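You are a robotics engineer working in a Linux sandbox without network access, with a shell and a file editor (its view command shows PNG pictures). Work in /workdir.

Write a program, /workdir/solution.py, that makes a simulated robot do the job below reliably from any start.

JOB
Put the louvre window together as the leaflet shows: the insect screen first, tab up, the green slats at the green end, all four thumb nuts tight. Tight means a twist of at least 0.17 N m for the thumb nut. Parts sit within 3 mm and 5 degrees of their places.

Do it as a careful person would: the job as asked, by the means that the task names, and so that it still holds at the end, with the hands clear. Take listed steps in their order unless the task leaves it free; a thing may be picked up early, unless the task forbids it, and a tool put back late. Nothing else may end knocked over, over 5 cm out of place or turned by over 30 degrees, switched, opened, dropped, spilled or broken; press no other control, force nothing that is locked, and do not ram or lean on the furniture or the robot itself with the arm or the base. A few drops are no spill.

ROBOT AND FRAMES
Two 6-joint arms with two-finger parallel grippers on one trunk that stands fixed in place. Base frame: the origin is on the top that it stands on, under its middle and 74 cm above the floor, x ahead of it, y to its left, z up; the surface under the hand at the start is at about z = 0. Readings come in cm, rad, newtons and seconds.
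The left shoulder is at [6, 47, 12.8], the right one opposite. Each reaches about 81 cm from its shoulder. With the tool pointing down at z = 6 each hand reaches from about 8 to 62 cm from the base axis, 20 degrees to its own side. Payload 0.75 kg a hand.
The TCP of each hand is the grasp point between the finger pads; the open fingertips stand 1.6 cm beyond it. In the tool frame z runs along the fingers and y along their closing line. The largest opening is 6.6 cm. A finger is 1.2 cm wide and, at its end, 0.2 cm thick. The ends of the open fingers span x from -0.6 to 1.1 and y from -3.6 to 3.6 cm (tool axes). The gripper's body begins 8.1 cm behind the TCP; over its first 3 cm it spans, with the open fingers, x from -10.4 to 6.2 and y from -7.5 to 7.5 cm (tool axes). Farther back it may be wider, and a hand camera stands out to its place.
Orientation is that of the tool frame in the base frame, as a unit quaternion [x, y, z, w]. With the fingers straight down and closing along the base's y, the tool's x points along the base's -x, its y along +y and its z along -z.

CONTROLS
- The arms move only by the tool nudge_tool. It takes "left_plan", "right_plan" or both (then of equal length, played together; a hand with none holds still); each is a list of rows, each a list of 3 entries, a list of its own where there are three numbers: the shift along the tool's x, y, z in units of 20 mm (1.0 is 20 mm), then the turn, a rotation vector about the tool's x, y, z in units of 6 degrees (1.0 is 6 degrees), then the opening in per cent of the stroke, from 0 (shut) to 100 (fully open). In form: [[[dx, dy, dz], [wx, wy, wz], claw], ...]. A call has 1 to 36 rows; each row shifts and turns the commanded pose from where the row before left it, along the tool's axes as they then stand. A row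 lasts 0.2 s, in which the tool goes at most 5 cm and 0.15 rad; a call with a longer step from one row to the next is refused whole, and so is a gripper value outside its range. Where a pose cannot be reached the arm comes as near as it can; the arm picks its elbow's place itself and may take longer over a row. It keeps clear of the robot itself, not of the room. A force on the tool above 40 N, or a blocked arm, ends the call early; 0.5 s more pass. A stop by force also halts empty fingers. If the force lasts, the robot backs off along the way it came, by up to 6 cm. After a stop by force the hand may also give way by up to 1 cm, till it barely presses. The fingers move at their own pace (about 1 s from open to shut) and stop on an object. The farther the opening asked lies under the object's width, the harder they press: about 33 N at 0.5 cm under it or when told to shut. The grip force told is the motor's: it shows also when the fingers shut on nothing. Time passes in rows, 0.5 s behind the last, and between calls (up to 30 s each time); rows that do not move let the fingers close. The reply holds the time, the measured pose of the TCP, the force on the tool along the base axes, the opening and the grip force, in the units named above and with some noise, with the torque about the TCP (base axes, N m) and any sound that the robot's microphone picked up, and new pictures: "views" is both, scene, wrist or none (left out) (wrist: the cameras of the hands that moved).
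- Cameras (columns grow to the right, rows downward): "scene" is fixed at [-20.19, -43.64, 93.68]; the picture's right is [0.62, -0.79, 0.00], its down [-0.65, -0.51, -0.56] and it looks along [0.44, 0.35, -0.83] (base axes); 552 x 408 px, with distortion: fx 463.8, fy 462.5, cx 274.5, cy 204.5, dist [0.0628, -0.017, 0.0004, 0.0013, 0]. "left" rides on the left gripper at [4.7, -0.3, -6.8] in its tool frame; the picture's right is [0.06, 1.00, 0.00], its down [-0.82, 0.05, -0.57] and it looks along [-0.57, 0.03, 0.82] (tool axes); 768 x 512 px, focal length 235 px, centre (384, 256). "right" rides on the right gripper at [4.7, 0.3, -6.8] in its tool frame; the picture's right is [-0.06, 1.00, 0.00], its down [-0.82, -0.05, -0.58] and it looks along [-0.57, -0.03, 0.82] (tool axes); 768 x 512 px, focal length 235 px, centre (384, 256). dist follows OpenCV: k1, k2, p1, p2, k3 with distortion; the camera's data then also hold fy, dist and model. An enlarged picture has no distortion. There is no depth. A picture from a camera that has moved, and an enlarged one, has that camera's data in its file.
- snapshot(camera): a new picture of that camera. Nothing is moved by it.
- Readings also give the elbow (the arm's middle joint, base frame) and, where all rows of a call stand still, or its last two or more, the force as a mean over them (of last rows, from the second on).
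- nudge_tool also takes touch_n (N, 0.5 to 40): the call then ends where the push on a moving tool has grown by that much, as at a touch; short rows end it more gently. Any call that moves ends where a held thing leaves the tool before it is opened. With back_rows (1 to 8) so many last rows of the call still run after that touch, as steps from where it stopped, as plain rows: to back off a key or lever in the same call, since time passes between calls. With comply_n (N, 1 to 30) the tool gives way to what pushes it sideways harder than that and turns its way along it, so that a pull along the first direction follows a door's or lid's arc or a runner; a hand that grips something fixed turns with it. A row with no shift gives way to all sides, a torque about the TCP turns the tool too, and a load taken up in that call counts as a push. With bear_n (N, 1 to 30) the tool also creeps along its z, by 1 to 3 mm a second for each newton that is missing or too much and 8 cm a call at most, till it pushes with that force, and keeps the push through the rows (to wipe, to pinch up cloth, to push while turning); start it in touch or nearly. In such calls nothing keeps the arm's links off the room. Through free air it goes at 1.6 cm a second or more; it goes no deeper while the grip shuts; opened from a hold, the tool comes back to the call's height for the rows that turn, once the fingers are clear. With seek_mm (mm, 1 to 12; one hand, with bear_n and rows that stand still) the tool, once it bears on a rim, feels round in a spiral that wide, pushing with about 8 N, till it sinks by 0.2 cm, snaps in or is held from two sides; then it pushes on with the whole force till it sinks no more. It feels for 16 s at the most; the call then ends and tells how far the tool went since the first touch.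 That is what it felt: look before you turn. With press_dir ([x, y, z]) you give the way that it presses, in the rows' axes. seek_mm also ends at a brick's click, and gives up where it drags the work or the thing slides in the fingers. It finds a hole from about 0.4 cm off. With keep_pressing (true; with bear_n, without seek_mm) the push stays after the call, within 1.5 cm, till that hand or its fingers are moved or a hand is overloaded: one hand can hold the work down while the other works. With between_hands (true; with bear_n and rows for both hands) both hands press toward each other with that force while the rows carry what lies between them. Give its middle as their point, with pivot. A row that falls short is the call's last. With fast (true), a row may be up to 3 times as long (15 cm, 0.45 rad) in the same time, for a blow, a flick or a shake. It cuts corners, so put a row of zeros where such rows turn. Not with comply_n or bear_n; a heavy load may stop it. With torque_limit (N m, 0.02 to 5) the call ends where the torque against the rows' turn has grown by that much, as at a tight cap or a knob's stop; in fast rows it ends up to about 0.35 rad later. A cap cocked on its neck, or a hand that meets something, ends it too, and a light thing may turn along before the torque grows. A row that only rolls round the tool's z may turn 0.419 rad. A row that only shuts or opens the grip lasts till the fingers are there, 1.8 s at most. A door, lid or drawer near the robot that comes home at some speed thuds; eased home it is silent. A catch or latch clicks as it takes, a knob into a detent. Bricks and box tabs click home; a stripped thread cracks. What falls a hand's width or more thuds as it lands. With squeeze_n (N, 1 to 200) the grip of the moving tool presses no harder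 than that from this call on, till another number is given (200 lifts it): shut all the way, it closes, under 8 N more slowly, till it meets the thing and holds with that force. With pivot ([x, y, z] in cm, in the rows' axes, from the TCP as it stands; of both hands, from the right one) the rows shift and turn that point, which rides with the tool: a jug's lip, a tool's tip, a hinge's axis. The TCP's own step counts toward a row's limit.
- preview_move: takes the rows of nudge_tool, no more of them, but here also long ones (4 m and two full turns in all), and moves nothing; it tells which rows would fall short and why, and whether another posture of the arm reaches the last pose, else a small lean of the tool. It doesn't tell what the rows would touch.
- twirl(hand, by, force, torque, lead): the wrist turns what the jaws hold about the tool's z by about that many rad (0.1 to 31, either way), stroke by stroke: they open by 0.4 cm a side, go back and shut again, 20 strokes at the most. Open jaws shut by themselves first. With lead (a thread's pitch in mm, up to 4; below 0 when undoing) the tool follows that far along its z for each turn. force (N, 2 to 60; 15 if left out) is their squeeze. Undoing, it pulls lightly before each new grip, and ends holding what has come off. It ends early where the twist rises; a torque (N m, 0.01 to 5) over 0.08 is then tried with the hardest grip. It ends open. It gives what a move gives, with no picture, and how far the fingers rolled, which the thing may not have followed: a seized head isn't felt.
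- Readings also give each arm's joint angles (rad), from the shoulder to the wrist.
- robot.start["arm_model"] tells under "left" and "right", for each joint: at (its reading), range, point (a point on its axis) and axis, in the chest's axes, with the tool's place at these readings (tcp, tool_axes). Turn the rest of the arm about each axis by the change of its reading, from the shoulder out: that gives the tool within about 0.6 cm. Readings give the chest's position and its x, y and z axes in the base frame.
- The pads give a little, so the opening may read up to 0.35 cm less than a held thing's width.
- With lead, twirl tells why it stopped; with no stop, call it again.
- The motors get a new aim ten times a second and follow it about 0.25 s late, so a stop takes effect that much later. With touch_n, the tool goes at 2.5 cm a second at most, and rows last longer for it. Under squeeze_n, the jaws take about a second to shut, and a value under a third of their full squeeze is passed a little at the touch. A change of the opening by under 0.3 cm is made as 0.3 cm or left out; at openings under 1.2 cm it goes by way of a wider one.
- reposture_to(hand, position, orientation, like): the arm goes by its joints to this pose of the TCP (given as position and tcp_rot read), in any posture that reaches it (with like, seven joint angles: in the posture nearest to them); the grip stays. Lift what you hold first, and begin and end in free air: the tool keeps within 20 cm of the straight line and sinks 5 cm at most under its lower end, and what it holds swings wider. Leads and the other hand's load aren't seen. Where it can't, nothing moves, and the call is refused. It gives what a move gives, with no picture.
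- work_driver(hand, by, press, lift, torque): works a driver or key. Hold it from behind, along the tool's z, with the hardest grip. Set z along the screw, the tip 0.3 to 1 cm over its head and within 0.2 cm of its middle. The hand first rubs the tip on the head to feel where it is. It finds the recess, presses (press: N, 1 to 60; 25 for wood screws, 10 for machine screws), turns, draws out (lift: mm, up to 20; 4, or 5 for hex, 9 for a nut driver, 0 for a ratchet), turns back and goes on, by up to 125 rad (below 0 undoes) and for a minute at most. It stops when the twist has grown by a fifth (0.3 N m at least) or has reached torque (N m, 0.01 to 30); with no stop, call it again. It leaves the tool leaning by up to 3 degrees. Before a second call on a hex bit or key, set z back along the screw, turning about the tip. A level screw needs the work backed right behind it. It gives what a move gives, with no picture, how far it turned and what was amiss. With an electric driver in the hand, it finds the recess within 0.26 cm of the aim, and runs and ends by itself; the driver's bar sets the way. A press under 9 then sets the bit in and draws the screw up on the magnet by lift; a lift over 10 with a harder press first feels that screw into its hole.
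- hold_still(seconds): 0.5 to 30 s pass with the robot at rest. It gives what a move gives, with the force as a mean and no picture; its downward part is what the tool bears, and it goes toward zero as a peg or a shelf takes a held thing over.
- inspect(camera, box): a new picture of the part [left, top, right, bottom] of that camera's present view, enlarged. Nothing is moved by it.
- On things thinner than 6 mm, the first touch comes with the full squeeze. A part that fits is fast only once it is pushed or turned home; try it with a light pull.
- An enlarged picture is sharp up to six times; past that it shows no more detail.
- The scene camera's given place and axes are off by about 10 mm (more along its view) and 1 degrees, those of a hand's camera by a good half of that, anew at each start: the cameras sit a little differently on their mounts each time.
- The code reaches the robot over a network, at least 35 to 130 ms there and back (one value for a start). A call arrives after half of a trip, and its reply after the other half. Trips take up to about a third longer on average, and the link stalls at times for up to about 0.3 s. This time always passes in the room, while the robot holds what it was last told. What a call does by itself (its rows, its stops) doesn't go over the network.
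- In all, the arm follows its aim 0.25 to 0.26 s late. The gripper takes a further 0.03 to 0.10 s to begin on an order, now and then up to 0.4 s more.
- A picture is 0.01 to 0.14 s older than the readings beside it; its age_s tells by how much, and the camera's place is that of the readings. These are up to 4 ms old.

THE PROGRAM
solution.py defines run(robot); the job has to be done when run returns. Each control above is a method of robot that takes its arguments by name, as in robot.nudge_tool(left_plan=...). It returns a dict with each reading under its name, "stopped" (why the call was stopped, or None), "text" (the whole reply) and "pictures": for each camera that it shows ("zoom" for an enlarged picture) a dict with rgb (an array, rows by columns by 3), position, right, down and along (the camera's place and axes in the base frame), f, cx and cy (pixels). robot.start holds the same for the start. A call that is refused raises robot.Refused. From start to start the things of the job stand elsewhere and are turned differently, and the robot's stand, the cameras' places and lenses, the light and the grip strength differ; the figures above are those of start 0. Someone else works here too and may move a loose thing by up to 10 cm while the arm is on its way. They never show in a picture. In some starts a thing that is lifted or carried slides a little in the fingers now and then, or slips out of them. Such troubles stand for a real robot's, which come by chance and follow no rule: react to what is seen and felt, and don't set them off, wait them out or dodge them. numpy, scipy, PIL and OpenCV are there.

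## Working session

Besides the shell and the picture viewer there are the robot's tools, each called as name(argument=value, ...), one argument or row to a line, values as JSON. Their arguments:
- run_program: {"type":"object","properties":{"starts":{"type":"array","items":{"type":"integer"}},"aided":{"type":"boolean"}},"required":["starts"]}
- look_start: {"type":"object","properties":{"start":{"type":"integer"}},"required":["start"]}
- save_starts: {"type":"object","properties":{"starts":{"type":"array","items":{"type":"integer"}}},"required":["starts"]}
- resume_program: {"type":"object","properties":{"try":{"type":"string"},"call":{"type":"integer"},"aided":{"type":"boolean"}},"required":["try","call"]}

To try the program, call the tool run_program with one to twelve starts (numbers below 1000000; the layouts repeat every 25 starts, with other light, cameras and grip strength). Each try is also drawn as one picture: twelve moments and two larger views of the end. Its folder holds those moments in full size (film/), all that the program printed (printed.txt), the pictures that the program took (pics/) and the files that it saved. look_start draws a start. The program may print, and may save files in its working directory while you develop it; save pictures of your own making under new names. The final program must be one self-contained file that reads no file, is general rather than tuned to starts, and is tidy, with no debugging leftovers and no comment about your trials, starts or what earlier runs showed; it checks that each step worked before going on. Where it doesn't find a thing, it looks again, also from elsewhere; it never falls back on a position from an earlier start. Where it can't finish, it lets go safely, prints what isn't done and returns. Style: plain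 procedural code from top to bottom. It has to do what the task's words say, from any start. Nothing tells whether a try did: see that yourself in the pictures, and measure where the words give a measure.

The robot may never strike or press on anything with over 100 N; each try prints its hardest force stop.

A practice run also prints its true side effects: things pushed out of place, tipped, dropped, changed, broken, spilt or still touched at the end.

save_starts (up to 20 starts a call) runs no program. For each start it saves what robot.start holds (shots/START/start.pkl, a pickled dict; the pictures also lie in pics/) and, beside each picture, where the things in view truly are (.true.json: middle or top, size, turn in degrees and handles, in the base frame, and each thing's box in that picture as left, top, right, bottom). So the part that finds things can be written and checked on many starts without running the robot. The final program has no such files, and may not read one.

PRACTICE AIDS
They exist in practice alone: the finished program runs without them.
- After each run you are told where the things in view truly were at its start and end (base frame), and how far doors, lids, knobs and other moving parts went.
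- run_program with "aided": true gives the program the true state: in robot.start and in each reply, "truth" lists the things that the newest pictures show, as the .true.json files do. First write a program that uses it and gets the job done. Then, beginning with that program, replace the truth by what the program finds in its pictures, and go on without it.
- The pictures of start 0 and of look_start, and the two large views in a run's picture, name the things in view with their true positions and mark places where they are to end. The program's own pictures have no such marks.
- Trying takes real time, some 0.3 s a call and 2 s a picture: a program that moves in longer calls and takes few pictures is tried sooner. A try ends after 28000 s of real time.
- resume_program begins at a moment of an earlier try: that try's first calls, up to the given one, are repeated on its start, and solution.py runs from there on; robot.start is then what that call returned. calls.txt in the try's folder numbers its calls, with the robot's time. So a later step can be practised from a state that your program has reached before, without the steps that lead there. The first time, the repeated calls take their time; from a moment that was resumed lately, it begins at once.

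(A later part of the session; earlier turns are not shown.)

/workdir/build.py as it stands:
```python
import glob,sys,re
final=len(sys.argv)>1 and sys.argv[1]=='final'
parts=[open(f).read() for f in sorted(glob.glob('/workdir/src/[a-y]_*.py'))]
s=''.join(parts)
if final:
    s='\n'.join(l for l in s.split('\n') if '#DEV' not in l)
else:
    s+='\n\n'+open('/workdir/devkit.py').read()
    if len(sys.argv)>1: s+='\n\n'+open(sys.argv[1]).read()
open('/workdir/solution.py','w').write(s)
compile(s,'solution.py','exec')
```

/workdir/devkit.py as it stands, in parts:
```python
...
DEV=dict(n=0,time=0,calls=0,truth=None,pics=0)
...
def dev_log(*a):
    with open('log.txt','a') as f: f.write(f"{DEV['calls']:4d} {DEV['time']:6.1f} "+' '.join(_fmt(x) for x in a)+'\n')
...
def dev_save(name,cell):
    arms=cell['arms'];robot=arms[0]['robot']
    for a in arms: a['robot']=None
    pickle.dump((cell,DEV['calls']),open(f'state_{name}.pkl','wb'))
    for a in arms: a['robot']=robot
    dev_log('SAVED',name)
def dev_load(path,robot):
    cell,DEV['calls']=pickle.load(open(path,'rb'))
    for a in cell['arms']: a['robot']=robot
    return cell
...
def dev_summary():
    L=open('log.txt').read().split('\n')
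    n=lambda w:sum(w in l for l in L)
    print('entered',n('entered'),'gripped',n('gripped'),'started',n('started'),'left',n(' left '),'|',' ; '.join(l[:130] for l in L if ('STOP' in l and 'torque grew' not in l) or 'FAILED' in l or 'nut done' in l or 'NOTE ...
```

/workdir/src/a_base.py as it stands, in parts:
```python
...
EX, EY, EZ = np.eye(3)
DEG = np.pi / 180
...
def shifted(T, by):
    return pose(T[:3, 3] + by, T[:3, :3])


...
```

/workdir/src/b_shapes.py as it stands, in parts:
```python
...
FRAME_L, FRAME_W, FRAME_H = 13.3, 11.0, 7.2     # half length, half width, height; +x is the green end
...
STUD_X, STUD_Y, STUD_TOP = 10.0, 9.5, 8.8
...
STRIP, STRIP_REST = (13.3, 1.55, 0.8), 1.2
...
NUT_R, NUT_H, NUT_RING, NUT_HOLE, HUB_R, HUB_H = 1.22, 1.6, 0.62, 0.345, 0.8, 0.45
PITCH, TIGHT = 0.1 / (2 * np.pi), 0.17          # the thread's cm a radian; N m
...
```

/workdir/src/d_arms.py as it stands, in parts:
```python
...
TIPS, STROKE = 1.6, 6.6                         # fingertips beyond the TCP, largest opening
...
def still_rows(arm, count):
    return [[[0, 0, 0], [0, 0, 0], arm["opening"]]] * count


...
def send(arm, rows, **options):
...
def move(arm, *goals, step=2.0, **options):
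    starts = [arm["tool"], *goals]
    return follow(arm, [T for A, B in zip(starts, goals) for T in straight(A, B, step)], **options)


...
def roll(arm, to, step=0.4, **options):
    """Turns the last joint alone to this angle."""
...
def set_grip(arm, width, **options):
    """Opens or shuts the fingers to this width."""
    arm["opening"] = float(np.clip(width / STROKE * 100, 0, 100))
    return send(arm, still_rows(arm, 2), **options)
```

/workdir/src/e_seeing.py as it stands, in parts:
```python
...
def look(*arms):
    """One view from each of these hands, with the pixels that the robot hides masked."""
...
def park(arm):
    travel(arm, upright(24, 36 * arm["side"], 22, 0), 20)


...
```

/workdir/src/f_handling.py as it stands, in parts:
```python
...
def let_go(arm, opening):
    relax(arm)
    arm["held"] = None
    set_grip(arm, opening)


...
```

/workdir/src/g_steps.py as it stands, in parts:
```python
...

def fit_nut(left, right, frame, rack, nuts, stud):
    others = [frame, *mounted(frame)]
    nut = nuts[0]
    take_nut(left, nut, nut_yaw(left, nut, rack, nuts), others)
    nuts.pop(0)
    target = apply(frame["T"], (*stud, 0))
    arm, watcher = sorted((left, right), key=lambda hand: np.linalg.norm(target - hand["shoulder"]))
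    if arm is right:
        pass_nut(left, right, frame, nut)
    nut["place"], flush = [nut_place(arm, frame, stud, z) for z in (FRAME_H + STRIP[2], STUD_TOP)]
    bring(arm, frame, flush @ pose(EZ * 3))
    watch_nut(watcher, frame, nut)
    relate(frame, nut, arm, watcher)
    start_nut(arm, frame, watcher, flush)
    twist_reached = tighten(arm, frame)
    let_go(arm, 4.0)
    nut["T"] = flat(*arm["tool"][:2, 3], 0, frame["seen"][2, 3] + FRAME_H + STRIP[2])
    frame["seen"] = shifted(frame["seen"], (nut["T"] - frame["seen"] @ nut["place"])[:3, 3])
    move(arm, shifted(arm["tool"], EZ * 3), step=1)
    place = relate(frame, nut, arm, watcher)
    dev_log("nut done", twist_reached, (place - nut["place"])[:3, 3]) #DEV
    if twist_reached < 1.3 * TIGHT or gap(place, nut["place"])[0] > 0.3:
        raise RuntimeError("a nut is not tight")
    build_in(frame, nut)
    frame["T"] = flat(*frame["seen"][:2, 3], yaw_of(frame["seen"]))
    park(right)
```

```bash
cd /workdir && sed -n '/SAVED slat2/,$p' runs/026_start0/log.txt | grep -v settle | cut -c1-230; tail -c 6000 runs/026_start0/replies.txt | cut -c1-520 | tail -12
```

```text
 142  307.9 SAVED slat2
 145  316.2 spot rack ((0.82 202 [28.75 20.20] -92.09) (0.82 202 [28.75 20.22] -92.06) (0.67 208 [28.84 22.66] -92.14))
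 149  323.7 spot rack ((0.76 134 [28.73 20.21] -92.12))
 150  325.2 gripped rack 0.22 [-0.04 0.01 -0.11]
 156  337.6 relate slat ((0.66 740) (0.75 145)) off place [-0.25 0.31 8.85] [1.29 1.06 -0.01] grip [-2.25 0.01 5.51] [-0.40 -0.13 -0.14] frame [24.92 -5.36 -0.08] [-0.23 -0.26 -87.91]
 161  347.9 relate slat ((0.66 679) (0.74 150)) off place [-0.07 0.02 5.00] [-0.27 -0.34 0.01] grip [-2.26 -0.02 5.46] [0.28 0.06 0.00] frame [24.88 -5.37 -0.03] [-0.25 -0.25 -87.96]
 161  347.9 entered slat [0.78 0.89] (-2.40 2.80 0.00)
 166  355.5 relate slat ((0.67 814) (0.99 118)) off place [-0.06 0.05 -0.01] [0.17 0.13 0.03] grip [-2.13 0.05 11.71] [-0.13 0.03 0.13] frame [24.93 -5.36 -0.02] [-0.05 -0.43 -87.85]
 166  355.5 left slat [0.04 0.04 0.03]
 166  355.5 SAVED slat3
 169  364.2 spot rack ((0.90 159 [28.77 20.27] -92.07) (0.90 159 [28.77 20.27] -92.05) (0.73 152 [28.84 22.61] -92.17))
 172  368.9 spot rack ((0.80 135 [28.72 20.25] -91.95))
 173  370.2 gripped rack 0.22 [0.01 0.07 -0.07]
 179  382.3 relate slat ((0.68 821) (0.75 145)) off place [-0.33 0.16 9.11] [0.93 0.46 -0.04] grip [-2.28 0.02 5.55] [-0.26 0.12 -0.14] frame [24.89 -5.43 -0.14] [-0.41 -0.38 -87.90]
 185  394.9 relate slat ((0.70 769) (0.73 149)) off place [-0.10 -0.02 4.93] [-0.45 0.09 -0.04] grip [-2.28 -0.01 5.50] [0.24 -0.19 0.04] frame [24.88 -5.41 -0.10] [-0.46 -0.25 -87.89]
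 185  394.9 entered slat [0.92 0.90] (-1.50 1.80 -0.20)
 190  402.9 relate slat ((0.67 868) (0.97 120)) off place [-0.08 0.04 -0.01] [0.02 0.02 0.01] grip [-2.49 0.36 11.66] [-0.11 0.20 0.23] frame [24.89 -5.37 -0.07] [0.02 -0.17 -88.02]
 190  402.9 left slat [0.08 0.04 0.01]
 190  402.9 SAVED slat4
 193  411.5 spot rack ((0.93 109 [28.75 20.31] -92.07) (0.93 109 [28.75 20.31] -92.09) (0.75 102 [28.87 23.97] -92.23))
 197  418.7 spot rack ((0.90 103 [28.72 20.29] -92.09))
 198  420.2 gripped rack 0.22 [-0.03 0.06 -0.06]
 204  432.9 relate slat ((0.75 862) (0.76 152)) off place [0.15 0.17 9.09] [0.89 -0.03 -0.06] grip [-2.27 0.02 5.53] [-0.39 0.09 0.01] frame [24.89 -5.42 -0.11] [-0.19 -0.17 -87.91]
 208  440.3 relate slat ((0.71 677) (0.75 154)) off place [-0.06 -0.01 4.95] [-0.47 -0.32 -0.08] grip [-2.29 -0.02 5.52] [0.33 0.22 0.17] frame [24.86 -5.44 -0.14] [-0.24 -0.15 -87.94]
 208  440.3 entered slat [0.84 0.93] (-2.10 2.70 1.00)
 213  448.0 relate slat ((0.74 806) (0.98 120)) off place [0.07 0.03 -0.01] [-0.22 0.07 0.07] grip [-2.15 0.25 11.66] [-0.49 0.03 0.05] frame [24.90 -5.38 -0.08] [0.21 -0.06 -87.96]
 213  448.0 left slat [0.08 0.06 0.02]
 213  448.0 SAVED slat5
 216  456.5 spot rack ((0.93 67 [28.72 20.34] -92.10) (0.93 67 [28.72 20.43] -92.07) (0.80 58 [28.84 24.04] -92.12))
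 219  461.2 spot rack ((0.88 68 [28.72 20.66] -91.95))
 220  462.9 gripped rack 0.22 [-0.28 -0.07 0.12]
 226  475.5 relate slat ((0.77 814) (0.73 149)) off place [0.39 0.06 9.15] [-0.11 0.11 -0.24] grip [-2.39 0.01 5.40] [0.04 0.05 -0.03] frame [24.90 -5.38 -0.12] [0.05 0.02 -87.97]
 230  482.8 relate slat ((0.71 706) (0.80 152)) off place [-0.08 0.02 4.89] [-0.21 -0.44 -0.05] grip [-2.38 0.00 5.46] [0.11 0.00 0.07] frame [24.87 -5.45 -0.12] [-0.16 -0.09 -87.87]
 230  482.8 entered slat [0.88 1.01] (-1.70 2.60 0.30)
 235  490.1 relate slat ((0.75 767) (0.96 117)) off place [-0.04 0.03 0.19] [-0.11 -0.06 0.01] grip [-2.45 0.37 11.34] [-0.71 0.01 -0.26] frame [24.85 -5.38 -0.11] [0.11 0.08 -87.95]
 235  490.1 left slat [0.05 0.04 0.20]
 237  496.2 SAVED strip1
 240  503.2 spot strip ((0.96 160 [32.99 -45.63] -5.84) (0.92 172 [33.63 -39.46] -5.81) (0.84 136 [35.88 -45.93] -5.85))
 243  509.1 spot strip ((0.96 137 [33.70 -39.77] -6.06) (0.96 137 [33.72 -39.78] -6.08) (0.98 80 [33.04 -45.96] -5.97))
 246  513.7 spot strip ((0.96 126 [33.72 -39.83] -6.05))
 247  515.0 gripped strip 3.02 [0.03 0.06 0.03]
 253  529.1 relate strip ((0.72 701) (0.87 210)) off place [-0.00 0.14 3.13] [0.84 0.55 -0.01] grip [-2.17 -0.01 1.63] [-0.36 0.21 0.13] frame [24.83 -5.29 -0.00] [0.10 0.22 -88.36]
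 258  539.0 relate strip ((0.68 597) (0.93 203)) off place [0.03 -0.12 0.63] [-0.31 0.36 -0.13] grip [-2.20 -0.01 1.63] [0.15 -0.07 -0.01] frame [24.88 -5.26 -0.02] [0.25 0.44 -88.43]
 258  539.0 entered strip [1.03 0.91] (-3.50 -5.70 -0.90)
 263  545.6 relate strip ((0.75 686) (0.93 297)) off place [0.03 -0.06 -0.00] [0.07 -0.07 -0.15] grip [-2.09 0.10 7.99] [0.22 -0.22 -0.01] frame [24.81 -5.25 0.01] [0.08 0.09 -88.24]
 263  545.6 left strip [0.03 0.09 0.02]
 265  550.5 SAVED strip-1
 268  557.9 spot strip ((0.95 160 [32.95 -45.67] -5.73) (0.85 130 [36.57 -45.99] -5.69) (0.74 160 [29.31 -45.32] -5.69))
 271  563.6 spot strip ((0.96 140 [33.11 -45.93] -6.01) (0.96 140 [33.09 -45.92] -5.99) (0.85 116 [29.50 -45.54] -6.01))
 274  568.3 spot strip ((0.96 128 [33.15 -46.01] -6.04))
 275  569.6 gripped strip 3.02 [0.02 0.01 -0.10]
 281  585.7 relate strip ((0.73 642) (0.93 209)) off place [-0.24 0.23 3.46] [0.35 0.80 0.29] grip [-2.14 -0.01 1.75] [-0.29 0.10 -0.01] frame [24.95 -5.31 -0.23] [-0.01 0.12 -88.33]
 285  592.6 relate strip ((0.74 528) (0.90 204)) off place [0.03 -0.06 0.47] [0.16 0.11 -0.18] grip [-2.14 -0.00 1.75] [-0.07 0.01 -0.00] frame [24.96 -5.30 -0.22] [0.13 0.19 -88.21]
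 285  592.6 entered strip [1.15 1.11] (-1.20 -6.00 -1.40)
 290  598.6 relate strip ((0.75 625) (0.93 291)) off place [0.04 0.01 0.04] [-0.30 0.01 -0.04] grip [-2.13 0.06 7.83] [-0.12 -0.07 -0.08] frame [24.92 -5.31 -0.22] [-0.19 0.13 -88.26]
 290  598.6 left strip [0.04 0.01 0.04]
 294  611.4 SAVED strips
 297  614.2 spot nut ((0.86 56 [37.76 39.07] 0.00) (0.85 56 [32.71 36.59] 0.00) (0.22 56 [32.03 35.86] 0.00))
 300  618.7 spot nut ((0.87 56 [37.83 39.08] 0.00) (0.87 56 [49.68 25.21] 0.00) (0.86 35 [32.78 36.62] 0.00))
 303  624.6 spot nut ((0.87 56 [11.05 23.15] 0.00) (0.83 44 [32.89 36.39] 0.00) (0.01 56 [12.81 28.72] 0.00))
 303  624.6 SAVED nut0
 306  631.0 spot nut ((0.86 56 [32.74 36.56] 0.00) (0.86 56 [32.74 36.56] 0.00))
 309  635.5 spot nut ((0.79 56 [32.77 36.59] 0.00))
 310  636.9 gripped nut 2.38 [0.02 -0.05 -0.06]
 316  651.0 relate nut ((0.81 489) (0.68 74)) off place [0.03 -0.01 3.66] [0.27 1.22 0.07] grip [-0.04 0.01 2.07] [-0.45 -1.02 -0.00] frame [24.66 -5.40 -0.11] [-0.18 -0.04 -88.10]
 322  662.5 relate nut ((0.80 429) (0.83 75)) off place [0.09 0.06 0.61] [0.46 0.97 -0.17] grip [-0.03 0.01 2.07] [-0.44 -1.06 -0.00] frame [24.63 -5.41 -0.10] [-0.29 -0.07 -87.94]
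 322  662.5 started [0.09 0.06 -0.19] (-0.60 0.80 8.50)
 323  665.1 stroke [33.77 5.07 10.49] -2.29 2.38 (0.90 0.80 11.70) (0.28 0.17 0.02)
 330  678.6 stroke [33.92 5.06 10.60] -2.29 2.34 (0.60 -1.10 8.00) (0.31 0.23 0.03)
 336  691.2 stroke [33.86 5.06 10.39] -2.29 2.34 (0.80 -1.20 4.10) (0.18 0.03 0.04)
 341  702.7 stroke [33.86 5.07 10.54] -2.29 2.38 (1.00 -1.60 0.10) (0.26 0.02 0.06)
 347  715.1 stroke [33.77 5.09 10.21] -2.29 2.38 (-0.70 -1.70 6.60) (0.38 0.09 0.04)
 352  726.6 stroke [33.80 5.11 10.39] -2.29 2.38 (1.90 -2.80 0.00) (0.21 0.05 0.06)
 358  739.5 stroke [33.78 5.11 10.19] -2.29 2.34 (1.60 -4.00 10.60) (0.50 0.10 0.04)
 364  751.9 stroke [33.89 5.09 10.04] -2.29 2.34 (0.80 -1.90 2.10) (0.31 0.06 0.05)
 368  758.1 STOP left stopped in row 21 (left hand): the torque grew by the amount asked; the commanded pose is now the measured one
 369  763.2 stroke [33.90 5.14 10.24] -1.74 2.38 (0.90 -1.30 2.60) (0.09 -0.04 -0.24)
 372  765.7 twist (0.14 0.16 0.07) -1.73
 376  768.9 twist (-0.21 -0.11 -0.11) -1.78
 380  772.2 twist (-0.19 -0.16 -0.09) -1.83
 384  775.5 twist (-0.28 -0.20 -0.18) -1.89
 388  779.0 twist (-0.31 -0.24 -0.21) -1.95
 392  782.2 twist (-0.31 -0.26 -0.23) -2.01
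 396  785.5 twist (-0.31 -0.21 -0.17) -2.07
 400  788.8 twist (-0.26 -0.18 -0.20) -2.13
 405  793.8 relate nut ((0.81 504) (0.81 110)) off place [0.12 0.05 -0.01] [0.75 -0.93 66.30] grip [-0.45 -0.78 7.22] [0.09 1.06 0.06] frame [24.47 -5.20 -0.07] [-0.21 -0.10 -87.78]
 405  793.8 nut done -0.21 [0.09 0.09 -0.01]
 405  793.8 FAILED a nut is not tight
--- 394 left time: 783.9 | left_position: [34.06, 3.59, 10.45] | left_tcp_rot: [0.998, 0.052, 0.006, 0.042] | left_ft_force: [0.2, -0.5, -0.6] | left_mean force: [0.34, -1.27, -0.02] | left_torque: [0.22, 0.01, 0.31] | left_width: 2.38 | left_gripper_force: 33.2 | left_joint angles: [0.984, 0.539, 0.0, 1.203, 0.031, 1.319, -2.061] | left_elbow: [17.4, 29.91, 35.51] | left joints allow a turn about the tool's z of: [0.873, -5.061]
--- 395 left time: 784.7 | left_position: [34.06, 3.59, 10.45] | left_tcp_rot: [0.998, 0.05, 0.006, 0.042] | left_ft_force: [0.1, -0.2, 1.0] | left_mean force: [0.35, -0.52, -0.16] | left_torque: [0.17, 0.06, 0.21] | left_width: 2.38 | left_gripper_force: 33.1 | left_joint angles: [0.984, 0.539, 0.0, 1.203, 0.031, 1.319, -2.065] | left_elbow: [17.4, 29.91, 35.51] | left joints allow a turn about the tool's z of: [0.873, -5.061]
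--- 396 left time: 785.5 | left_position: [34.06, 3.59, 10.45] | left_tcp_rot: [0.998, 0.049, 0.006, 0.042] | left_ft_force: [-0.1, 0.0, 0.4] | left_mean force: [-0.04, -0.52, -0.21] | left_torque: [0.14, 0.06, 0.17] | left_width: 2.38 | left_gripper_force: 33.4 | left_joint angles: [0.984, 0.539, 0.0, 1.203, 0.031, 1.319, -2.066] | left_elbow: [17.4, 29.91, 35.51] | left joints allow a turn about the tool's z of: [0.873, -5.061]
--- 397 left time: 786.3 | left_position: [34.04, 3.58, 10.45] | left_tcp_rot: [0.999, 0.024, 0.007, 0.043] | left_ft_force: [-1.1, 1.1, -0.2] | left_torque: [0.12, -0.03, 0.32] | left_width: 2.38 | left_gripper_force: 33.5 | left_joint angles: [0.984, 0.539, 0.0, 1.203, 0.033, 1.319, -2.117] | left_elbow: [17.4, 29.91, 35.51] | left joints allow a turn about the tool's z of: [0.873, -5.061]
--- 398 left time: 787.1 | left_position: [34.04, 3.58, 10.45] | left_tcp_rot: [0.999, 0.021, 0.007, 0.042] | left_ft_force: [-0.3, -0.7, 0.0] | left_mean force: [-0.29, 0.05, 0.24] | left_torque: [0.14, 0.04, 0.26] | left_width: 2.38 | left_gripper_force: 33.3 | left_joint angles: [0.984, 0.539, 0.0, 1.203, 0.033, 1.319, -2.122] | left_elbow: [17.4, 29.91, 35.51] | left joints allow a turn about the tool's z of: [0.873, -5.061]
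--- 399 left time: 788.0 | left_position: [34.04, 3.58, 10.45] | left_tcp_rot: [0.999, 0.02, 0.007, 0.042] | left_ft_force: [0.8, -1.2, 0.0] | left_mean force: [0.25, -0.69, -0.17] | left_torque: [0.15, 0.05, 0.18] | left_width: 2.38 | left_gripper_force: 32.8 | left_joint angles: [0.984, 0.539, 0.0, 1.203, 0.033, 1.319, -2.126] | left_elbow: [17.4, 29.91, 35.51] | left joints allow a turn about the tool's z of: [0.873, -5.061]
--- 400 left time: 788.8 | left_position: [34.04, 3.58, 10.45] | left_tcp_rot: [0.999, 0.019, 0.007, 0.043] | left_ft_force: [-0.3, 0.2, 0.6] | left_mean force: [0.31, -0.18, 0.43] | left_torque: [0.17, 0.04, 0.2] | left_width: 2.38 | left_gripper_force: 32.6 | left_joint angles: [0.984, 0.539, 0.0, 1.203, 0.033, 1.319, -2.128] | left_elbow: [17.4, 29.91, 35.51] | left joints allow a turn about the tool's z of: [0.873, -5.061]
--- 401 left time: 789.6 | left_position: [34.04, 3.58, 10.46] | left_tcp_rot: [0.999, -0.004, 0.009, 0.042] | left_ft_force: [2.8, -4.8, 0.6] | left_torque: [0.14, 0.16, 0.28] | left_width: 2.38 | left_gripper_force: 33.5 | left_joint angles: [0.984, 0.539, 0.0, 1.203, 0.033, 1.319, -2.171] | left_elbow: [17.4, 29.91, 35.51] | left joints allow a turn about the tool's z of: [0.873, -5.236]
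--- 402 left time: 790.4 | left_position: [34.02, 3.61, 10.49] | left_tcp_rot: [0.999, -0.006, 0.008, 0.041] | left_ft_force: [-1.4, 0.8, -9.7] | left_torque: [0.17, -0.13, -0.27] | left_width: 2.38 | left_gripper_force: 32.5 | left_joint angles: [0.986, 0.539, 0.0, 1.203, 0.031, 1.323, -2.175] | left_elbow: [17.29, 29.91, 35.51] | left joints allow a turn about the tool's z of: [0.873, -5.061]
--- 403 left time: 791.6 | left_position: [34.15, 3.44, 10.83] | left_tcp_rot: [0.999, 0.006, 0.011, 0.045] | left_ft_force: [-0.6, 0.0, -2.6] | left_mean force: [-0.62, 0.05, -3.59] | left_torque: [-0.14, -0.04, -0.05] | left_width: 4.0 | left_gripper_force: 0.0 | left_joint angles: [0.984, 0.539, 0.0, 1.192, 0.031, 1.323, -2.152] | left_elbow: [17.29, 29.91, 35.51] | left joints allow a turn about the tool's z of: [0.873, -5.061]
--- 404 left time: 793.0 | left_position: [34.27, 3.29, 15.34] | left_tcp_rot: [0.998, 0.015, 0.018, 0.058] | left_ft_force: [0.0, -0.5, -2.3] | left_torque: [-0.05, -0.08, 0.01] | left_width: 4.0 | left_gripper_force: 0.1 | left_joint angles: [0.984, 0.504, 0.0, 1.101, 0.031, 1.419, -2.131] | left_elbow: [16.91, 30.6, 36.2] | left joints allow a turn about the tool's z of: [0.873, -5.061]
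--- 405 left time: 793.8 | left_position: [34.26, 3.3, 15.4] | left_tcp_rot: [0.998, 0.015, 0.019, 0.058] | left_ft_force: [0.2, -0.5, -2.3] | left_mean force: [0.32, -0.52, -2.36] | left_torque: [-0.11, -0.1, -0.01] | left_width: 4.0 | left_gripper_force: 0.0 | left_joint angles: [0.984, 0.504, 0.0, 1.1, 0.031, 1.419, -2.129] | left_elbow: [16.91, 30.6, 36.2] | left joints allow a turn about the tool's z of: [0.873, -5.061]
```

```bash
cd /workdir && cat > x7.py <<'E'
def nutyaw(arm):
    look(arm)
    t=[t for t in DEV['truth'] if 'nut' in t['name'] and t['centre'][2]>5]
    f=[t for t in DEV['truth'] if 'frame' in t['name']]
    return [(k['yaw'],k['centre'][2]) for k in t],[k['yaw'] for k in f]
def tighten(arm, frame):
    sense = np.sign(arm["axis"][5] @ arm["home"][:3, 2])
    arm["held"], turned = None, 0.0
    for stroke in range(14):
        turned += abs(2.3 * sense - arm["aim"][5])
        reply = roll(arm, 2.3 * sense, 0.2, torque_limit=0.12)
        dev_log("stroke", arm["tool"][:3, 3], arm["q"][5], arm["width"], reply[arm["name"] + "_ft_force"], reply[arm["name"] + "_torque"],nutyaw(arm))
        if reply["stopped"]:
            break
        let_go(arm, 3.5)
        roll(arm, -2.3 * sense)
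        above = arm["tool"][2, 3] - TIPS - frame["seen"][2, 3] - max(STUD_TOP - 0.2 - turned * PITCH, FRAME_H + STRIP[2])
        if above > 0.7:
            move(arm, shifted(arm["tool"], -EZ * (above - 0.45)), free=False)
        set_grip(arm, 0)
        if stroke < 1:
            move(arm, shifted(arm["tool"], -EZ * 0.15), free=False)
    print([t for t in DEV['truth'] if 'nut' in t['name']][0])
    for d in [1]*8+[0]+[-1]*12:
        if d==0:
            let_go(arm,3.5);set_grip(arm,0)
        r=roll(arm, arm["aim"][5] + 0.06 * sense*d)
        twists = [r[arm["name"] + "_torque"][2]]+[send(arm, still_rows(arm, 1))[arm["name"] + "_torque"][2] for _ in range(2)]
        dev_log("twist",d, twists, arm["q"][5]/DEG,arm['aim'][5]/DEG,nutyaw(arm))
    raise RuntimeError('x')
def run(robot):
    cell=dev_load('/workdir/runs/026_start0/state_nut0.pkl',robot)
    left,right=cell['arms'];frame=cell['frame']
    try: fit_nut(left,right,frame,cell['rack'],cell['nuts'],(-STUD_X,STUD_Y))
    except RuntimeError as e: print(e)
E
python3 build.py x7.py
```

```text
(no output)
```

resume_program(
  try="026_start0",
  call=303,
  aided=true,
)

```text
start 0: the program ran to its end; ended at 842 s after 158 calls; force stops 0; side effects: louvre nut2 is still touched; picture: runs/027_start0/film.png
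truly, at the start (base frame, cm): louvre frame middle [33.8, -4.6, 4.4], turned -90.0 degrees; insect screen middle [32.8, -26.6, 1.0], turned -87.0 degrees; white slat middle [19.1, 20.6, 3.3], turned -93.0 degrees; white slat middle [27.5, 20.2, 3.3], turned -93.0 degrees; white slat middle [31.7, 20.0, 3.3], turned -93.0 degrees; white slat middle [40.1, 19.6, 3.3], turned -93.0 degrees; green slat middle [23.3, 20.4, 3.3], turned -93.0 degrees; green slat middle [35.9, 19.8, 3.3], turned -93.0 degrees; cover strip middle [33.5, -40.0, 1.6], turned -96.0 degrees; cover strip middle [32.9, -46.2, 1.6], turned -96.0 degrees; thumb nut middle [11.8, 23.3, 0.8], turned -134.0 degrees; thumb nut middle [38.9, 38.7, 0.8], turned -74.0 degrees; thumb nut middle [33.8, 36.3, 0.8], turned -80.0 degrees; thumb nut middle [50.6, 24.6, 0.8], turned -155.0 degrees; slat board middle [29.6, 20.1, 0.9], turned -93.0 degrees; leaflet middle [62.9, -14.0, 13.3], turned -93.0 degrees
truly, at the end (base frame, cm): louvre frame middle [25.2, -5.4, 4.5], turned -178.0 degrees; insect screen middle [25.4, -5.5, 1.5], turned -178.0 degrees; white slat middle [25.2, -7.4, 4.9], turned 2.0 degrees; white slat middle [25.1, -3.5, 4.9], turned 2.0 degrees; white slat middle [25.1, 0.4, 4.9], turned 2.0 degrees; white slat middle [24.9, 4.3, 4.9], turned 2.0 degrees; green slat middle [25.4, -15.2, 4.8], turned 2.0 degrees; green slat middle [25.3, -11.3, 4.9], turned 2.0 degrees; cover strip middle [34.7, -5.1, 7.7], turned 2.0 degrees; cover strip middle [15.8, -5.6, 7.7], turned 2.0 degrees; thumb nut middle [11.8, 23.3, 0.8], turned -134.0 degrees; thumb nut middle [38.9, 38.7, 0.8], turned -74.0 degrees; thumb nut middle [34.4, 4.8, 8.9], turned -124.0 degrees; thumb nut middle [50.6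, 24.6, 0.8], turned -155.0 degrees; slat board middle [29.6, 20.1, 0.9], turned -93.0 degrees; leaflet middle [62.9, -14.0, 13.3], turned -93.0 degrees
{'name': 'thumb nut', 'centre': [11.8, 23.3, 0.8], 'size': [2.5, 2.5, 1.6], 'yaw': -134.0, 'tilt': 0, 'foot_top_z': [0.0, 1.6]}
x
```

```bash
cd /workdir && grep -E "stroke|twist|STOP" runs/027_start0/log.txt | cut -c1-200
```

```text
 323  663.7 stroke [33.78 5.08 10.43] -2.29 2.38 (-1.10 1.90 12.40) (0.27 0.14 0.05) (((117.00 9.40)) (-179.00))
 330  679.4 stroke [33.83 5.13 10.51] -2.29 2.34 (0.00 -2.00 0.00) (-0.02 0.08 0.03) (((-143.00 9.30)) (-179.00))
 337  693.0 stroke [33.78 5.21 9.98] -2.30 2.34 (-1.50 0.70 0.20) (0.11 -0.04 0.02) (((-48.00 9.20)) (-178.00))
 343  706.5 stroke [33.76 5.19 10.12] -2.29 2.38 (0.40 -2.70 0.50) (0.36 0.04 0.02) (((49.00 9.20)) (-178.00))
 349  719.0 stroke [33.71 5.22 10.26] -2.29 2.38 (-1.10 1.60 -0.20) (0.01 -0.01 0.06) (((146.00 9.10)) (-178.00))
 355  731.2 stroke [33.73 5.27 10.29] -2.29 2.34 (0.60 -2.80 0.50) (0.46 0.13 0.02) (((-114.00 9.00)) (-178.00))
 362  744.5 stroke [33.75 5.25 9.97] -2.29 2.30 (0.60 -2.30 7.20) (0.42 0.10 0.03) (((-19.00 8.90)) (-178.00))
 368  757.9 stroke [33.57 5.34 10.03] -2.29 2.38 (-1.60 0.80 0.80) (0.34 0.12 0.06) (((78.00 8.90)) (-178.00))
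 372  764.3 STOP left stopped in row 21 (left hand): the torque grew by the amount asked; the commanded pose is now the measured one
 374  770.1 stroke [33.75 5.40 10.12] -1.72 2.38 (-0.30 0.60 0.40) (-0.13 -0.09 -0.15) (((-151.00 8.80)) (-178.00))
 378  773.4 twist 1 (0.22 0.14 0.08) -99.95 -101.82 (((-153.00 8.80)) (-178.00))
 382  776.6 twist 1 (0.19 0.14 0.11) -103.57 -105.26 (((-157.00 8.80)) (-178.00))
 386  779.9 twist 1 (0.23 0.18 0.18) -106.69 -108.70 (((-160.00 8.80)) (-178.00))
 390  783.1 twist 1 (0.31 0.20 0.15) -109.93 -112.14 (((-163.00 8.80)) (-178.00))
 394  786.4 twist 1 (0.26 0.18 0.17) -113.62 -115.58 (((-164.00 8.80)) (-178.00))
 398  789.6 twist 1 (0.15 0.16 0.10) -117.36 -119.01 (((-164.00 8.80)) (-178.00))
 402  792.9 twist 1 (0.25 0.18 0.17) -120.61 -122.45 (((-164.00 8.80)) (-178.00))
 406  796.1 twist 1 (0.32 0.24 0.16) -123.93 -125.89 (((-165.00 8.80)) (-178.00))
 413  802.8 twist 0 (-0.04 -0.07 -0.11) -122.99 -124.12 (((-165.00 8.90)) (-178.00))
 417  806.0 twist -1 (-0.23 -0.16 -0.16) -120.21 -120.68 (((-162.00 8.90)) (-178.00))
 421  809.5 twist -1 (-0.16 -0.08 -0.06) -116.49 -117.25 (((-158.00 8.90)) (-178.00))
 425  812.7 twist -1 (-0.19 -0.12 -0.10) -113.04 -113.81 (((-155.00 8.90)) (-178.00))
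 429  816.0 twist -1 (-0.14 -0.07 -0.09) -109.53 -110.37 (((-151.00 8.90)) (-178.00))
 433  819.2 twist -1 (-0.14 -0.07 -0.05) -105.83 -106.93 (((-148.00 8.90)) (-178.00))
 437  822.5 twist -1 (-0.06 -0.06 -0.02) -102.74 -103.50 (((-145.00 8.90)) (-178.00))
 441  825.7 twist -1 (-0.07 -0.05 -0.06) -99.06 -100.06 (((-141.00 8.90)) (-178.00))
 445  829.0 twist -1 (-0.06 -0.05 -0.01) -95.55 -96.62 (((-137.00 8.90)) (-178.00))
 449  832.2 twist -1 (-0.08 -0.05 -0.05) -92.19 -93.18 (((-134.00 8.90)) (-178.00))
 453  835.6 twist -1 (-0.05 -0.04 -0.01) -88.93 -89.75 (((-131.00 8.90)) (-178.00))
 457  838.8 twist -1 (-0.05 -0.04 -0.01) -85.30 -86.31 (((-127.00 8.90)) (-178.00))
 461  842.0 twist -1 (-0.01 -0.05 -0.05) -81.89 -82.87 (((-124.00 8.90)) (-178.00))
```

```bash
cd /workdir && python3 - <<'E'
s=open('x7.py').read()
a=s.index("    print([t for");b=s.index("    raise RuntimeError('x')")
s=s[:a]+'''    for step,ang in [(0.1,0.4),(0.1,0.4),(0.2,0.6),(0.2,0.6),(0.4,0.8),(0.4,0.8),(0.4,1.2)]:
        let_go(arm,3.5);roll(arm,0.0);set_grip(arm,0)
        y=nutyaw(arm);q=arm['q'][5]
        r=roll(arm, arm["aim"][5] + ang * sense,step)
        twists = [r[arm["name"] + "_torque"][2]]+[send(arm, still_rows(arm, 1))[arm["name"] + "_torque"][2] for _ in range(2)]
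        dev_log("twist",step,ang, twists, arm['width'],(arm["q"][5]-q)/DEG,(arm['aim'][5]-q)/DEG,y,nutyaw(arm),[l for l in r['text'].split('\\n') if 'sound' in l or 'hear' in l])
    for d in [0]+[-1]*14:
        if d==0:
            let_go(arm,3.5);roll(arm,0.0);set_grip(arm,0)
        r=roll(arm, arm["aim"][5] + 0.1 * sense*d)
        twists = [r[arm["name"] + "_torque"][2]]+[send(arm, still_rows(arm, 1))[arm["name"] + "_torque"][2] for _ in range(1)]
        dev_log("twist",d, twists, arm["q"][5]/DEG,arm['aim'][5]/DEG,nutyaw(arm))
'''+s[b:]
open('x7.py','w').write(s)
E
python3 build.py x7.py
```

```text
(no output)
```

resume_program(
  try="026_start0",
  call=303,
  aided=true,
)

```text
start 0: the program ran to its end; ended at 880 s after 186 calls; force stops 0; side effects: none; picture: runs/028_start0/film.png
truly, at the start (base frame, cm): louvre frame middle [33.8, -4.6, 4.4], turned -90.0 degrees; insect screen middle [32.8, -26.6, 1.0], turned -87.0 degrees; white slat middle [19.1, 20.6, 3.3], turned -93.0 degrees; white slat middle [27.5, 20.2, 3.3], turned -93.0 degrees; white slat middle [31.7, 20.0, 3.3], turned -93.0 degrees; white slat middle [40.1, 19.6, 3.3], turned -93.0 degrees; green slat middle [23.3, 20.4, 3.3], turned -93.0 degrees; green slat middle [35.9, 19.8, 3.3], turned -93.0 degrees; cover strip middle [33.5, -40.0, 1.6], turned -96.0 degrees; cover strip middle [32.9, -46.2, 1.6], turned -96.0 degrees; thumb nut middle [11.8, 23.3, 0.8], turned -134.0 degrees; thumb nut middle [38.9, 38.7, 0.8], turned -74.0 degrees; thumb nut middle [33.8, 36.3, 0.8], turned -80.0 degrees; thumb nut middle [50.6, 24.6, 0.8], turned -155.0 degrees; slat board middle [29.6, 20.1, 0.9], turned -93.0 degrees; leaflet middle [62.9, -14.0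, 13.3], turned -93.0 degrees
truly, at the end (base frame, cm): louvre frame middle [25.1, -5.3, 4.4], turned -178.0 degrees; insect screen middle [25.2, -5.4, 1.5], turned -178.0 degrees; white slat middle [25.2, -7.2, 4.8], turned 2.0 degrees; white slat middle [24.9, -3.3, 4.8], turned 2.0 degrees; white slat middle [25.0, 0.6, 4.8], turned 2.0 degrees; white slat middle [24.6, 4.5, 4.8], turned 2.0 degrees; green slat middle [25.4, -15.0, 4.8], turned 2.0 degrees; green slat middle [25.3, -11.1, 4.8], turned 2.0 degrees; cover strip middle [34.6, -4.8, 7.6], turned 2.0 degrees; cover strip middle [15.7, -5.6, 7.6], turned 2.0 degrees; thumb nut middle [11.8, 23.3, 0.8], turned -134.0 degrees; thumb nut middle [38.9, 38.7, 0.8], turned -74.0 degrees; thumb nut middle [34.2, 5.1, 8.8], turned -177.0 degrees; thumb nut middle [50.6, 24.6, 0.8], turned -155.0 degrees; slat board middle [29.6, 20.1, 0.9], turned -93.0 degrees; leaflet middle [62.9, -14.0, 13.3], turned -93.0 degrees
x
```

```bash
cd /workdir && grep -E "twist|STOP" runs/028_start0/log.txt | cut -c1-200; grep -o -i -h "sound[^|]*" runs/02[5-8]*/replies.txt | sort | uniq -c
```

```text
 375  767.9 STOP left stopped in row 23 (left hand): the torque grew by the amount asked; the commanded pose is now the measured one
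 386  783.9 twist 0.10 0.40 (0.52 0.38 0.30) 2.34 -21.41 -23.71 (((-156.00 8.80)) (-178.00)) (((-177.00 8.80)) (-178.00)) ()
 395  793.0 twist 0.10 0.40 (0.44 0.35 0.29) 2.34 -21.33 -23.77 (((-177.00 8.80)) (-178.00)) (((-178.00 8.80)) (-178.00)) ()
 404  801.8 twist 0.20 0.60 (-0.01 0.01 0.03) 0.00 -34.05 -35.35 (((-177.00 8.80)) (-178.00)) (((-177.00 8.80)) (-178.00)) ()
 413  810.9 twist 0.20 0.60 (0.00 0.00 -0.01) 0.00 -34.05 -35.36 (((-177.00 8.80)) (-178.00)) (((-177.00 8.80)) (-178.00)) ()
 422  820.1 twist 0.40 0.80 (0.00 0.00 -0.03) 0.00 -45.40 -46.72 (((-177.00 8.80)) (-178.00)) (((-177.00 8.80)) (-178.00)) ()
 431  829.1 twist 0.40 0.80 (-0.02 0.01 -0.01) 0.00 -45.32 -46.63 (((-177.00 8.80)) (-178.00)) (((-177.00 8.80)) (-178.00)) ()
 440  838.6 twist 0.40 1.20 (0.00 0.00 -0.01) 0.00 -68.52 -69.81 (((-177.00 8.80)) (-178.00)) (((-177.00 8.80)) (-178.00)) ()
 447  846.3 twist 0 (-0.03 0.02) 0.82 0.00 (((-177.00 8.80)) (-178.00))
 450  848.7 twist -1 (0.02 -0.02) 6.55 5.73 (((-177.00 8.80)) (-178.00))
 453  851.1 twist -1 (-0.02 -0.03) 12.34 11.46 (((-177.00 8.80)) (-178.00))
 456  853.6 twist -1 (0.03 0.00) 17.70 17.19 (((-177.00 8.80)) (-178.00))
 459  856.0 twist -1 (0.01 -0.04) 23.47 22.92 (((-177.00 8.80)) (-178.00))
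 462  858.5 twist -1 (-0.02 -0.03) 29.38 28.65 (((-177.00 8.80)) (-178.00))
 465  860.9 twist -1 (-0.02 0.02) 35.03 34.38 (((-177.00 8.80)) (-178.00))
 468  863.3 twist -1 (-0.04 -0.01) 40.83 40.11 (((-177.00 8.80)) (-178.00))
 471  865.8 twist -1 (-0.03 -0.01) 46.26 45.84 (((-177.00 8.80)) (-178.00))
 474  868.2 twist -1 (0.00 -0.02) 52.22 51.57 (((-177.00 8.80)) (-178.00))
 477  870.6 twist -1 (-0.02 -0.05) 57.88 57.30 (((-177.00 8.80)) (-178.00))
 480  873.1 twist -1 (0.01 -0.02) 63.53 63.03 (((-177.00 8.80)) (-178.00))
 483  875.5 twist -1 (-0.02 -0.05) 69.21 68.75 (((-177.00 8.80)) (-178.00))
 486  878.0 twist -1 (0.01 -0.04) 75.26 74.48 (((-177.00 8.80)) (-178.00))
 489  880.4 twist -1 (0.01 0.00) 80.79 80.21 (((-177.00 8.80)) (-178.00))
```

```bash
cd /workdir && python3 - <<'E'
p='src/g_steps.py';s=open(p).read()
a=s.index("def tighten(");b=s.index("def fit_nut(")
s=s[:a]+'''def regrip_nut(arm, base, angle):
    """Opens, rolls to this angle and grips the nut again, whose base is at that height."""
    let_go(arm, 3.5)
    roll(arm, angle)
    for _ in range(3):
        above = arm["tool"][2, 3] - TIPS - base
        if above < 0.65:
            break
        move(arm, shifted(arm["tool"], -EZ * (above - 0.4)), free=False)
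    set_grip(arm, 0)
    return arm["width"] > 2 * NUT_R - 0.35


def tighten(arm, frame):
    """Screws the nut down stroke by stroke; gives the twist that it takes in the end."""
    sense = np.sign(arm["axis"][5] @ arm["home"][:3, 2])
    seat, base = frame["seen"][2, 3] + FRAME_H + STRIP[2], frame["seen"][2, 3] + STUD_TOP - 0.2
    arm["held"], best = None, 0.0
    for stroke in range(16):
        start = arm["q"][5]
        reply = roll(arm, 2.3 * sense, 0.2, torque_limit=0.14)
        base = max(base - abs(arm["q"][5] - start) * PITCH, seat)
        dev_log("stroke", arm["tool"][:3, 3], arm["q"][5], arm["width"], reply[arm["name"] + "_ft_force"], reply[arm["name"] + "_torque"]) #DEV
        if reply["stopped"] or reply[arm["name"] + "_torque"][2] > TIGHT:
            twists = []
            while len(twists) < 2 or (len(twists) < 3 and twists[-1] > twists[-2]):
                twists.append(roll(arm, arm["aim"][5] + 0.2 * sense, 0.1)[arm["name"] + "_torque"][2])
                if twists[-1] > 2 * TIGHT:
                    break
            dev_log("twist", twists, arm["q"][5]) #DEV
            best = twists[-1]
            if best > 2 * TIGHT:
                break
        if not regrip_nut(arm, base, -2.3 * sense):
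            return 0.0
        if stroke < 1:
            move(arm, shifted(arm["tool"], -EZ * 0.15), free=False)
    return best


'''+s[b:]
open(p,'w').write(s)
E
cat > x8.py <<'E'
def run(robot):
    cell=dev_load('/workdir/runs/026_start0/state_nut0.pkl',robot)
    left,right=cell['arms'];frame=cell['frame'];nuts=cell['nuts'];rack=cell['rack']
    try:
        for stud in ((-STUD_X, STUD_Y), (STUD_X, -STUD_Y), (STUD_X, STUD_Y), (-STUD_X, -STUD_Y)):
            dev_save(f"nut{4 - len(nuts)}", cell)
            fit_nut(left, right, frame, rack, nuts, stud)
        park(left)
    except RuntimeError as e: print(e)
    dev_summary()
E
python3 build.py x8.py
```

```text
(no output)
```

resume_program(
  try="026_start0",
  call=303,
  aided=true,
)

```text
start 0: the program ran to its end; ended at 774 s after 76 calls; force stops 0; side effects: none; picture: runs/029_start0/film.png
truly, at the start (base frame, cm): louvre frame middle [33.8, -4.6, 4.4], turned -90.0 degrees; insect screen middle [32.8, -26.6, 1.0], turned -87.0 degrees; white slat middle [19.1, 20.6, 3.3], turned -93.0 degrees; white slat middle [27.5, 20.2, 3.3], turned -93.0 degrees; white slat middle [31.7, 20.0, 3.3], turned -93.0 degrees; white slat middle [40.1, 19.6, 3.3], turned -93.0 degrees; green slat middle [23.3, 20.4, 3.3], turned -93.0 degrees; green slat middle [35.9, 19.8, 3.3], turned -93.0 degrees; cover strip middle [33.5, -40.0, 1.6], turned -96.0 degrees; cover strip middle [32.9, -46.2, 1.6], turned -96.0 degrees; thumb nut middle [11.8, 23.3, 0.8], turned -134.0 degrees; thumb nut middle [38.9, 38.7, 0.8], turned -74.0 degrees; thumb nut middle [33.8, 36.3, 0.8], turned -80.0 degrees; thumb nut middle [50.6, 24.6, 0.8], turned -155.0 degrees; slat board middle [29.6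, 20.1, 0.9], turned -93.0 degrees; leaflet middle [62.9, -14.0, 13.3], turned -93.0 degrees
truly, at the end (base frame, cm): louvre frame middle [25.2, -5.4, 4.4], turned -178.0 degrees; insect screen middle [25.3, -5.4, 1.5], turned -178.0 degrees; white slat middle [25.2, -7.3, 4.8], turned 2.0 degrees; white slat middle [25.0, -3.4, 4.8], turned 2.0 degrees; white slat middle [25.1, 0.5, 4.8], turned 2.0 degrees; white slat middle [24.8, 4.4, 4.8], turned 2.0 degrees; green slat middle [25.4, -15.1, 4.8], turned 2.0 degrees; green slat middle [25.3, -11.2, 4.8], turned 2.0 degrees; cover strip middle [34.7, -5.0, 7.6], turned 2.0 degrees; cover strip middle [15.8, -5.6, 7.6], turned 2.0 degrees; thumb nut middle [11.8, 23.3, 0.8], turned -134.0 degrees; thumb nut middle [38.9, 38.7, 0.8], turned -74.0 degrees; thumb nut middle [34.4, 5.0, 8.8], turned -169.0 degrees; thumb nut middle [50.6, 24.6, 0.8], turned -155.0 degrees; slat board middle [29.6, 20.1, 0.9], turned -93.0 degrees; leaflet middle [62.9, -14.0, 13.3], turned -93.0 degrees
the nut is not where it should be
entered 0 gripped 1 started 1 left 2 |
```

```bash
cd /workdir && grep -v settle runs/029_start0/log.txt | cut -c1-210
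```

```text
 303    0.0 SAVED nut0
 306  631.0 spot nut ((0.86 56 [32.75 36.57] 0.00) (0.86 56 [32.75 36.57] 0.00))
 309  635.5 spot nut ((0.78 56 [32.77 36.59] 0.00))
 310  637.0 gripped nut 2.38 [-0.02 0.03 -0.12]
 316  651.4 relate nut ((0.82 488) (0.67 73)) off place [0.00 0.01 3.46] [0.64 1.83 -0.24] grip [-0.00 0.01 2.14] [-0.46 -1.20 -0.00] frame [24.64 -5.39 -0.10] [-0.22 -0.03 -88.11]
 320  657.5 relate nut ((0.81 433) (0.83 74)) off place [0.08 0.05 0.62] [0.48 1.06 -0.38] grip [-0.03 0.01 2.15] [-0.49 -1.21 -0.00] frame [24.62 -5.39 -0.09] [-0.27 0.07 -87.90]
 320  657.5 started [0.08 0.05 -0.18] (-1.80 3.30 8.80)
 321  660.3 stroke [33.78 5.08 10.54] -2.29 2.38 (-4.90 5.60 5.10) (0.08 0.09 0.02)
 328  673.9 stroke [33.93 5.12 10.20] -2.29 2.30 (0.40 2.50 4.70) (0.35 0.14 0.02)
 333  685.3 stroke [33.88 5.20 10.29] -2.29 2.34 (-0.20 -0.80 0.30) (0.27 0.16 0.00)
 338  697.4 stroke [33.82 5.18 10.38] -2.28 2.38 (0.20 -2.30 0.60) (0.23 0.10 0.01)
 343  709.3 stroke [33.85 5.27 10.45] -2.29 2.38 (0.70 -1.70 0.50) (0.41 0.06 0.01)
 349  721.8 stroke [33.66 5.25 9.88] -2.28 2.34 (-0.30 -1.00 5.50) (0.25 0.09 0.05)
 354  733.2 stroke [33.73 5.36 9.96] -2.29 2.34 (-0.70 0.30 1.40) (0.25 0.10 0.01)
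 359  744.7 stroke [33.66 5.37 10.04] -2.28 2.38 (-0.50 0.30 -0.20) (0.34 -0.02 0.05)
 363  751.0 STOP left stopped in row 21 (left hand): the torque grew by the amount asked; the commanded pose is now the measured one
 364  756.1 stroke [33.69 5.39 10.23] -1.73 2.38 (-0.10 0.00 0.20) (-0.15 -0.08 -0.15)
 366  758.5 twist (0.26 0.21) -2.10
 373  767.8 STOP left stopped in row 2 (left hand): the torque grew by the amount asked; the commanded pose is now the measured one
 374  768.7 stroke [33.56 4.57 10.28] 2.28 2.09 (2.10 -3.90 -1.10) (-0.06 0.01 -0.27)
 375  769.9 twist (0.45) 2.15
 379  774.3 relate nut ((0.86 383) (0.45 110)) off place [0.94 -0.51 0.45] [0.56 -0.41 66.22] grip [-0.41 -0.07 6.29] [-0.33 0.60 0.03] frame [24.64 -4.90 -0.12] [0.07 0.09 -87.45]
 379  774.3 relate nut ((0.86 383) (0.45 110)) off place [0.97 -0.51 0.47] [1.03 -1.30 66.15] grip [-0.39 -0.10 6.26] [-0.25 1.59 0.09] frame [24.65 -4.90 -0.12] [0.10 0.05 -87.45]
```

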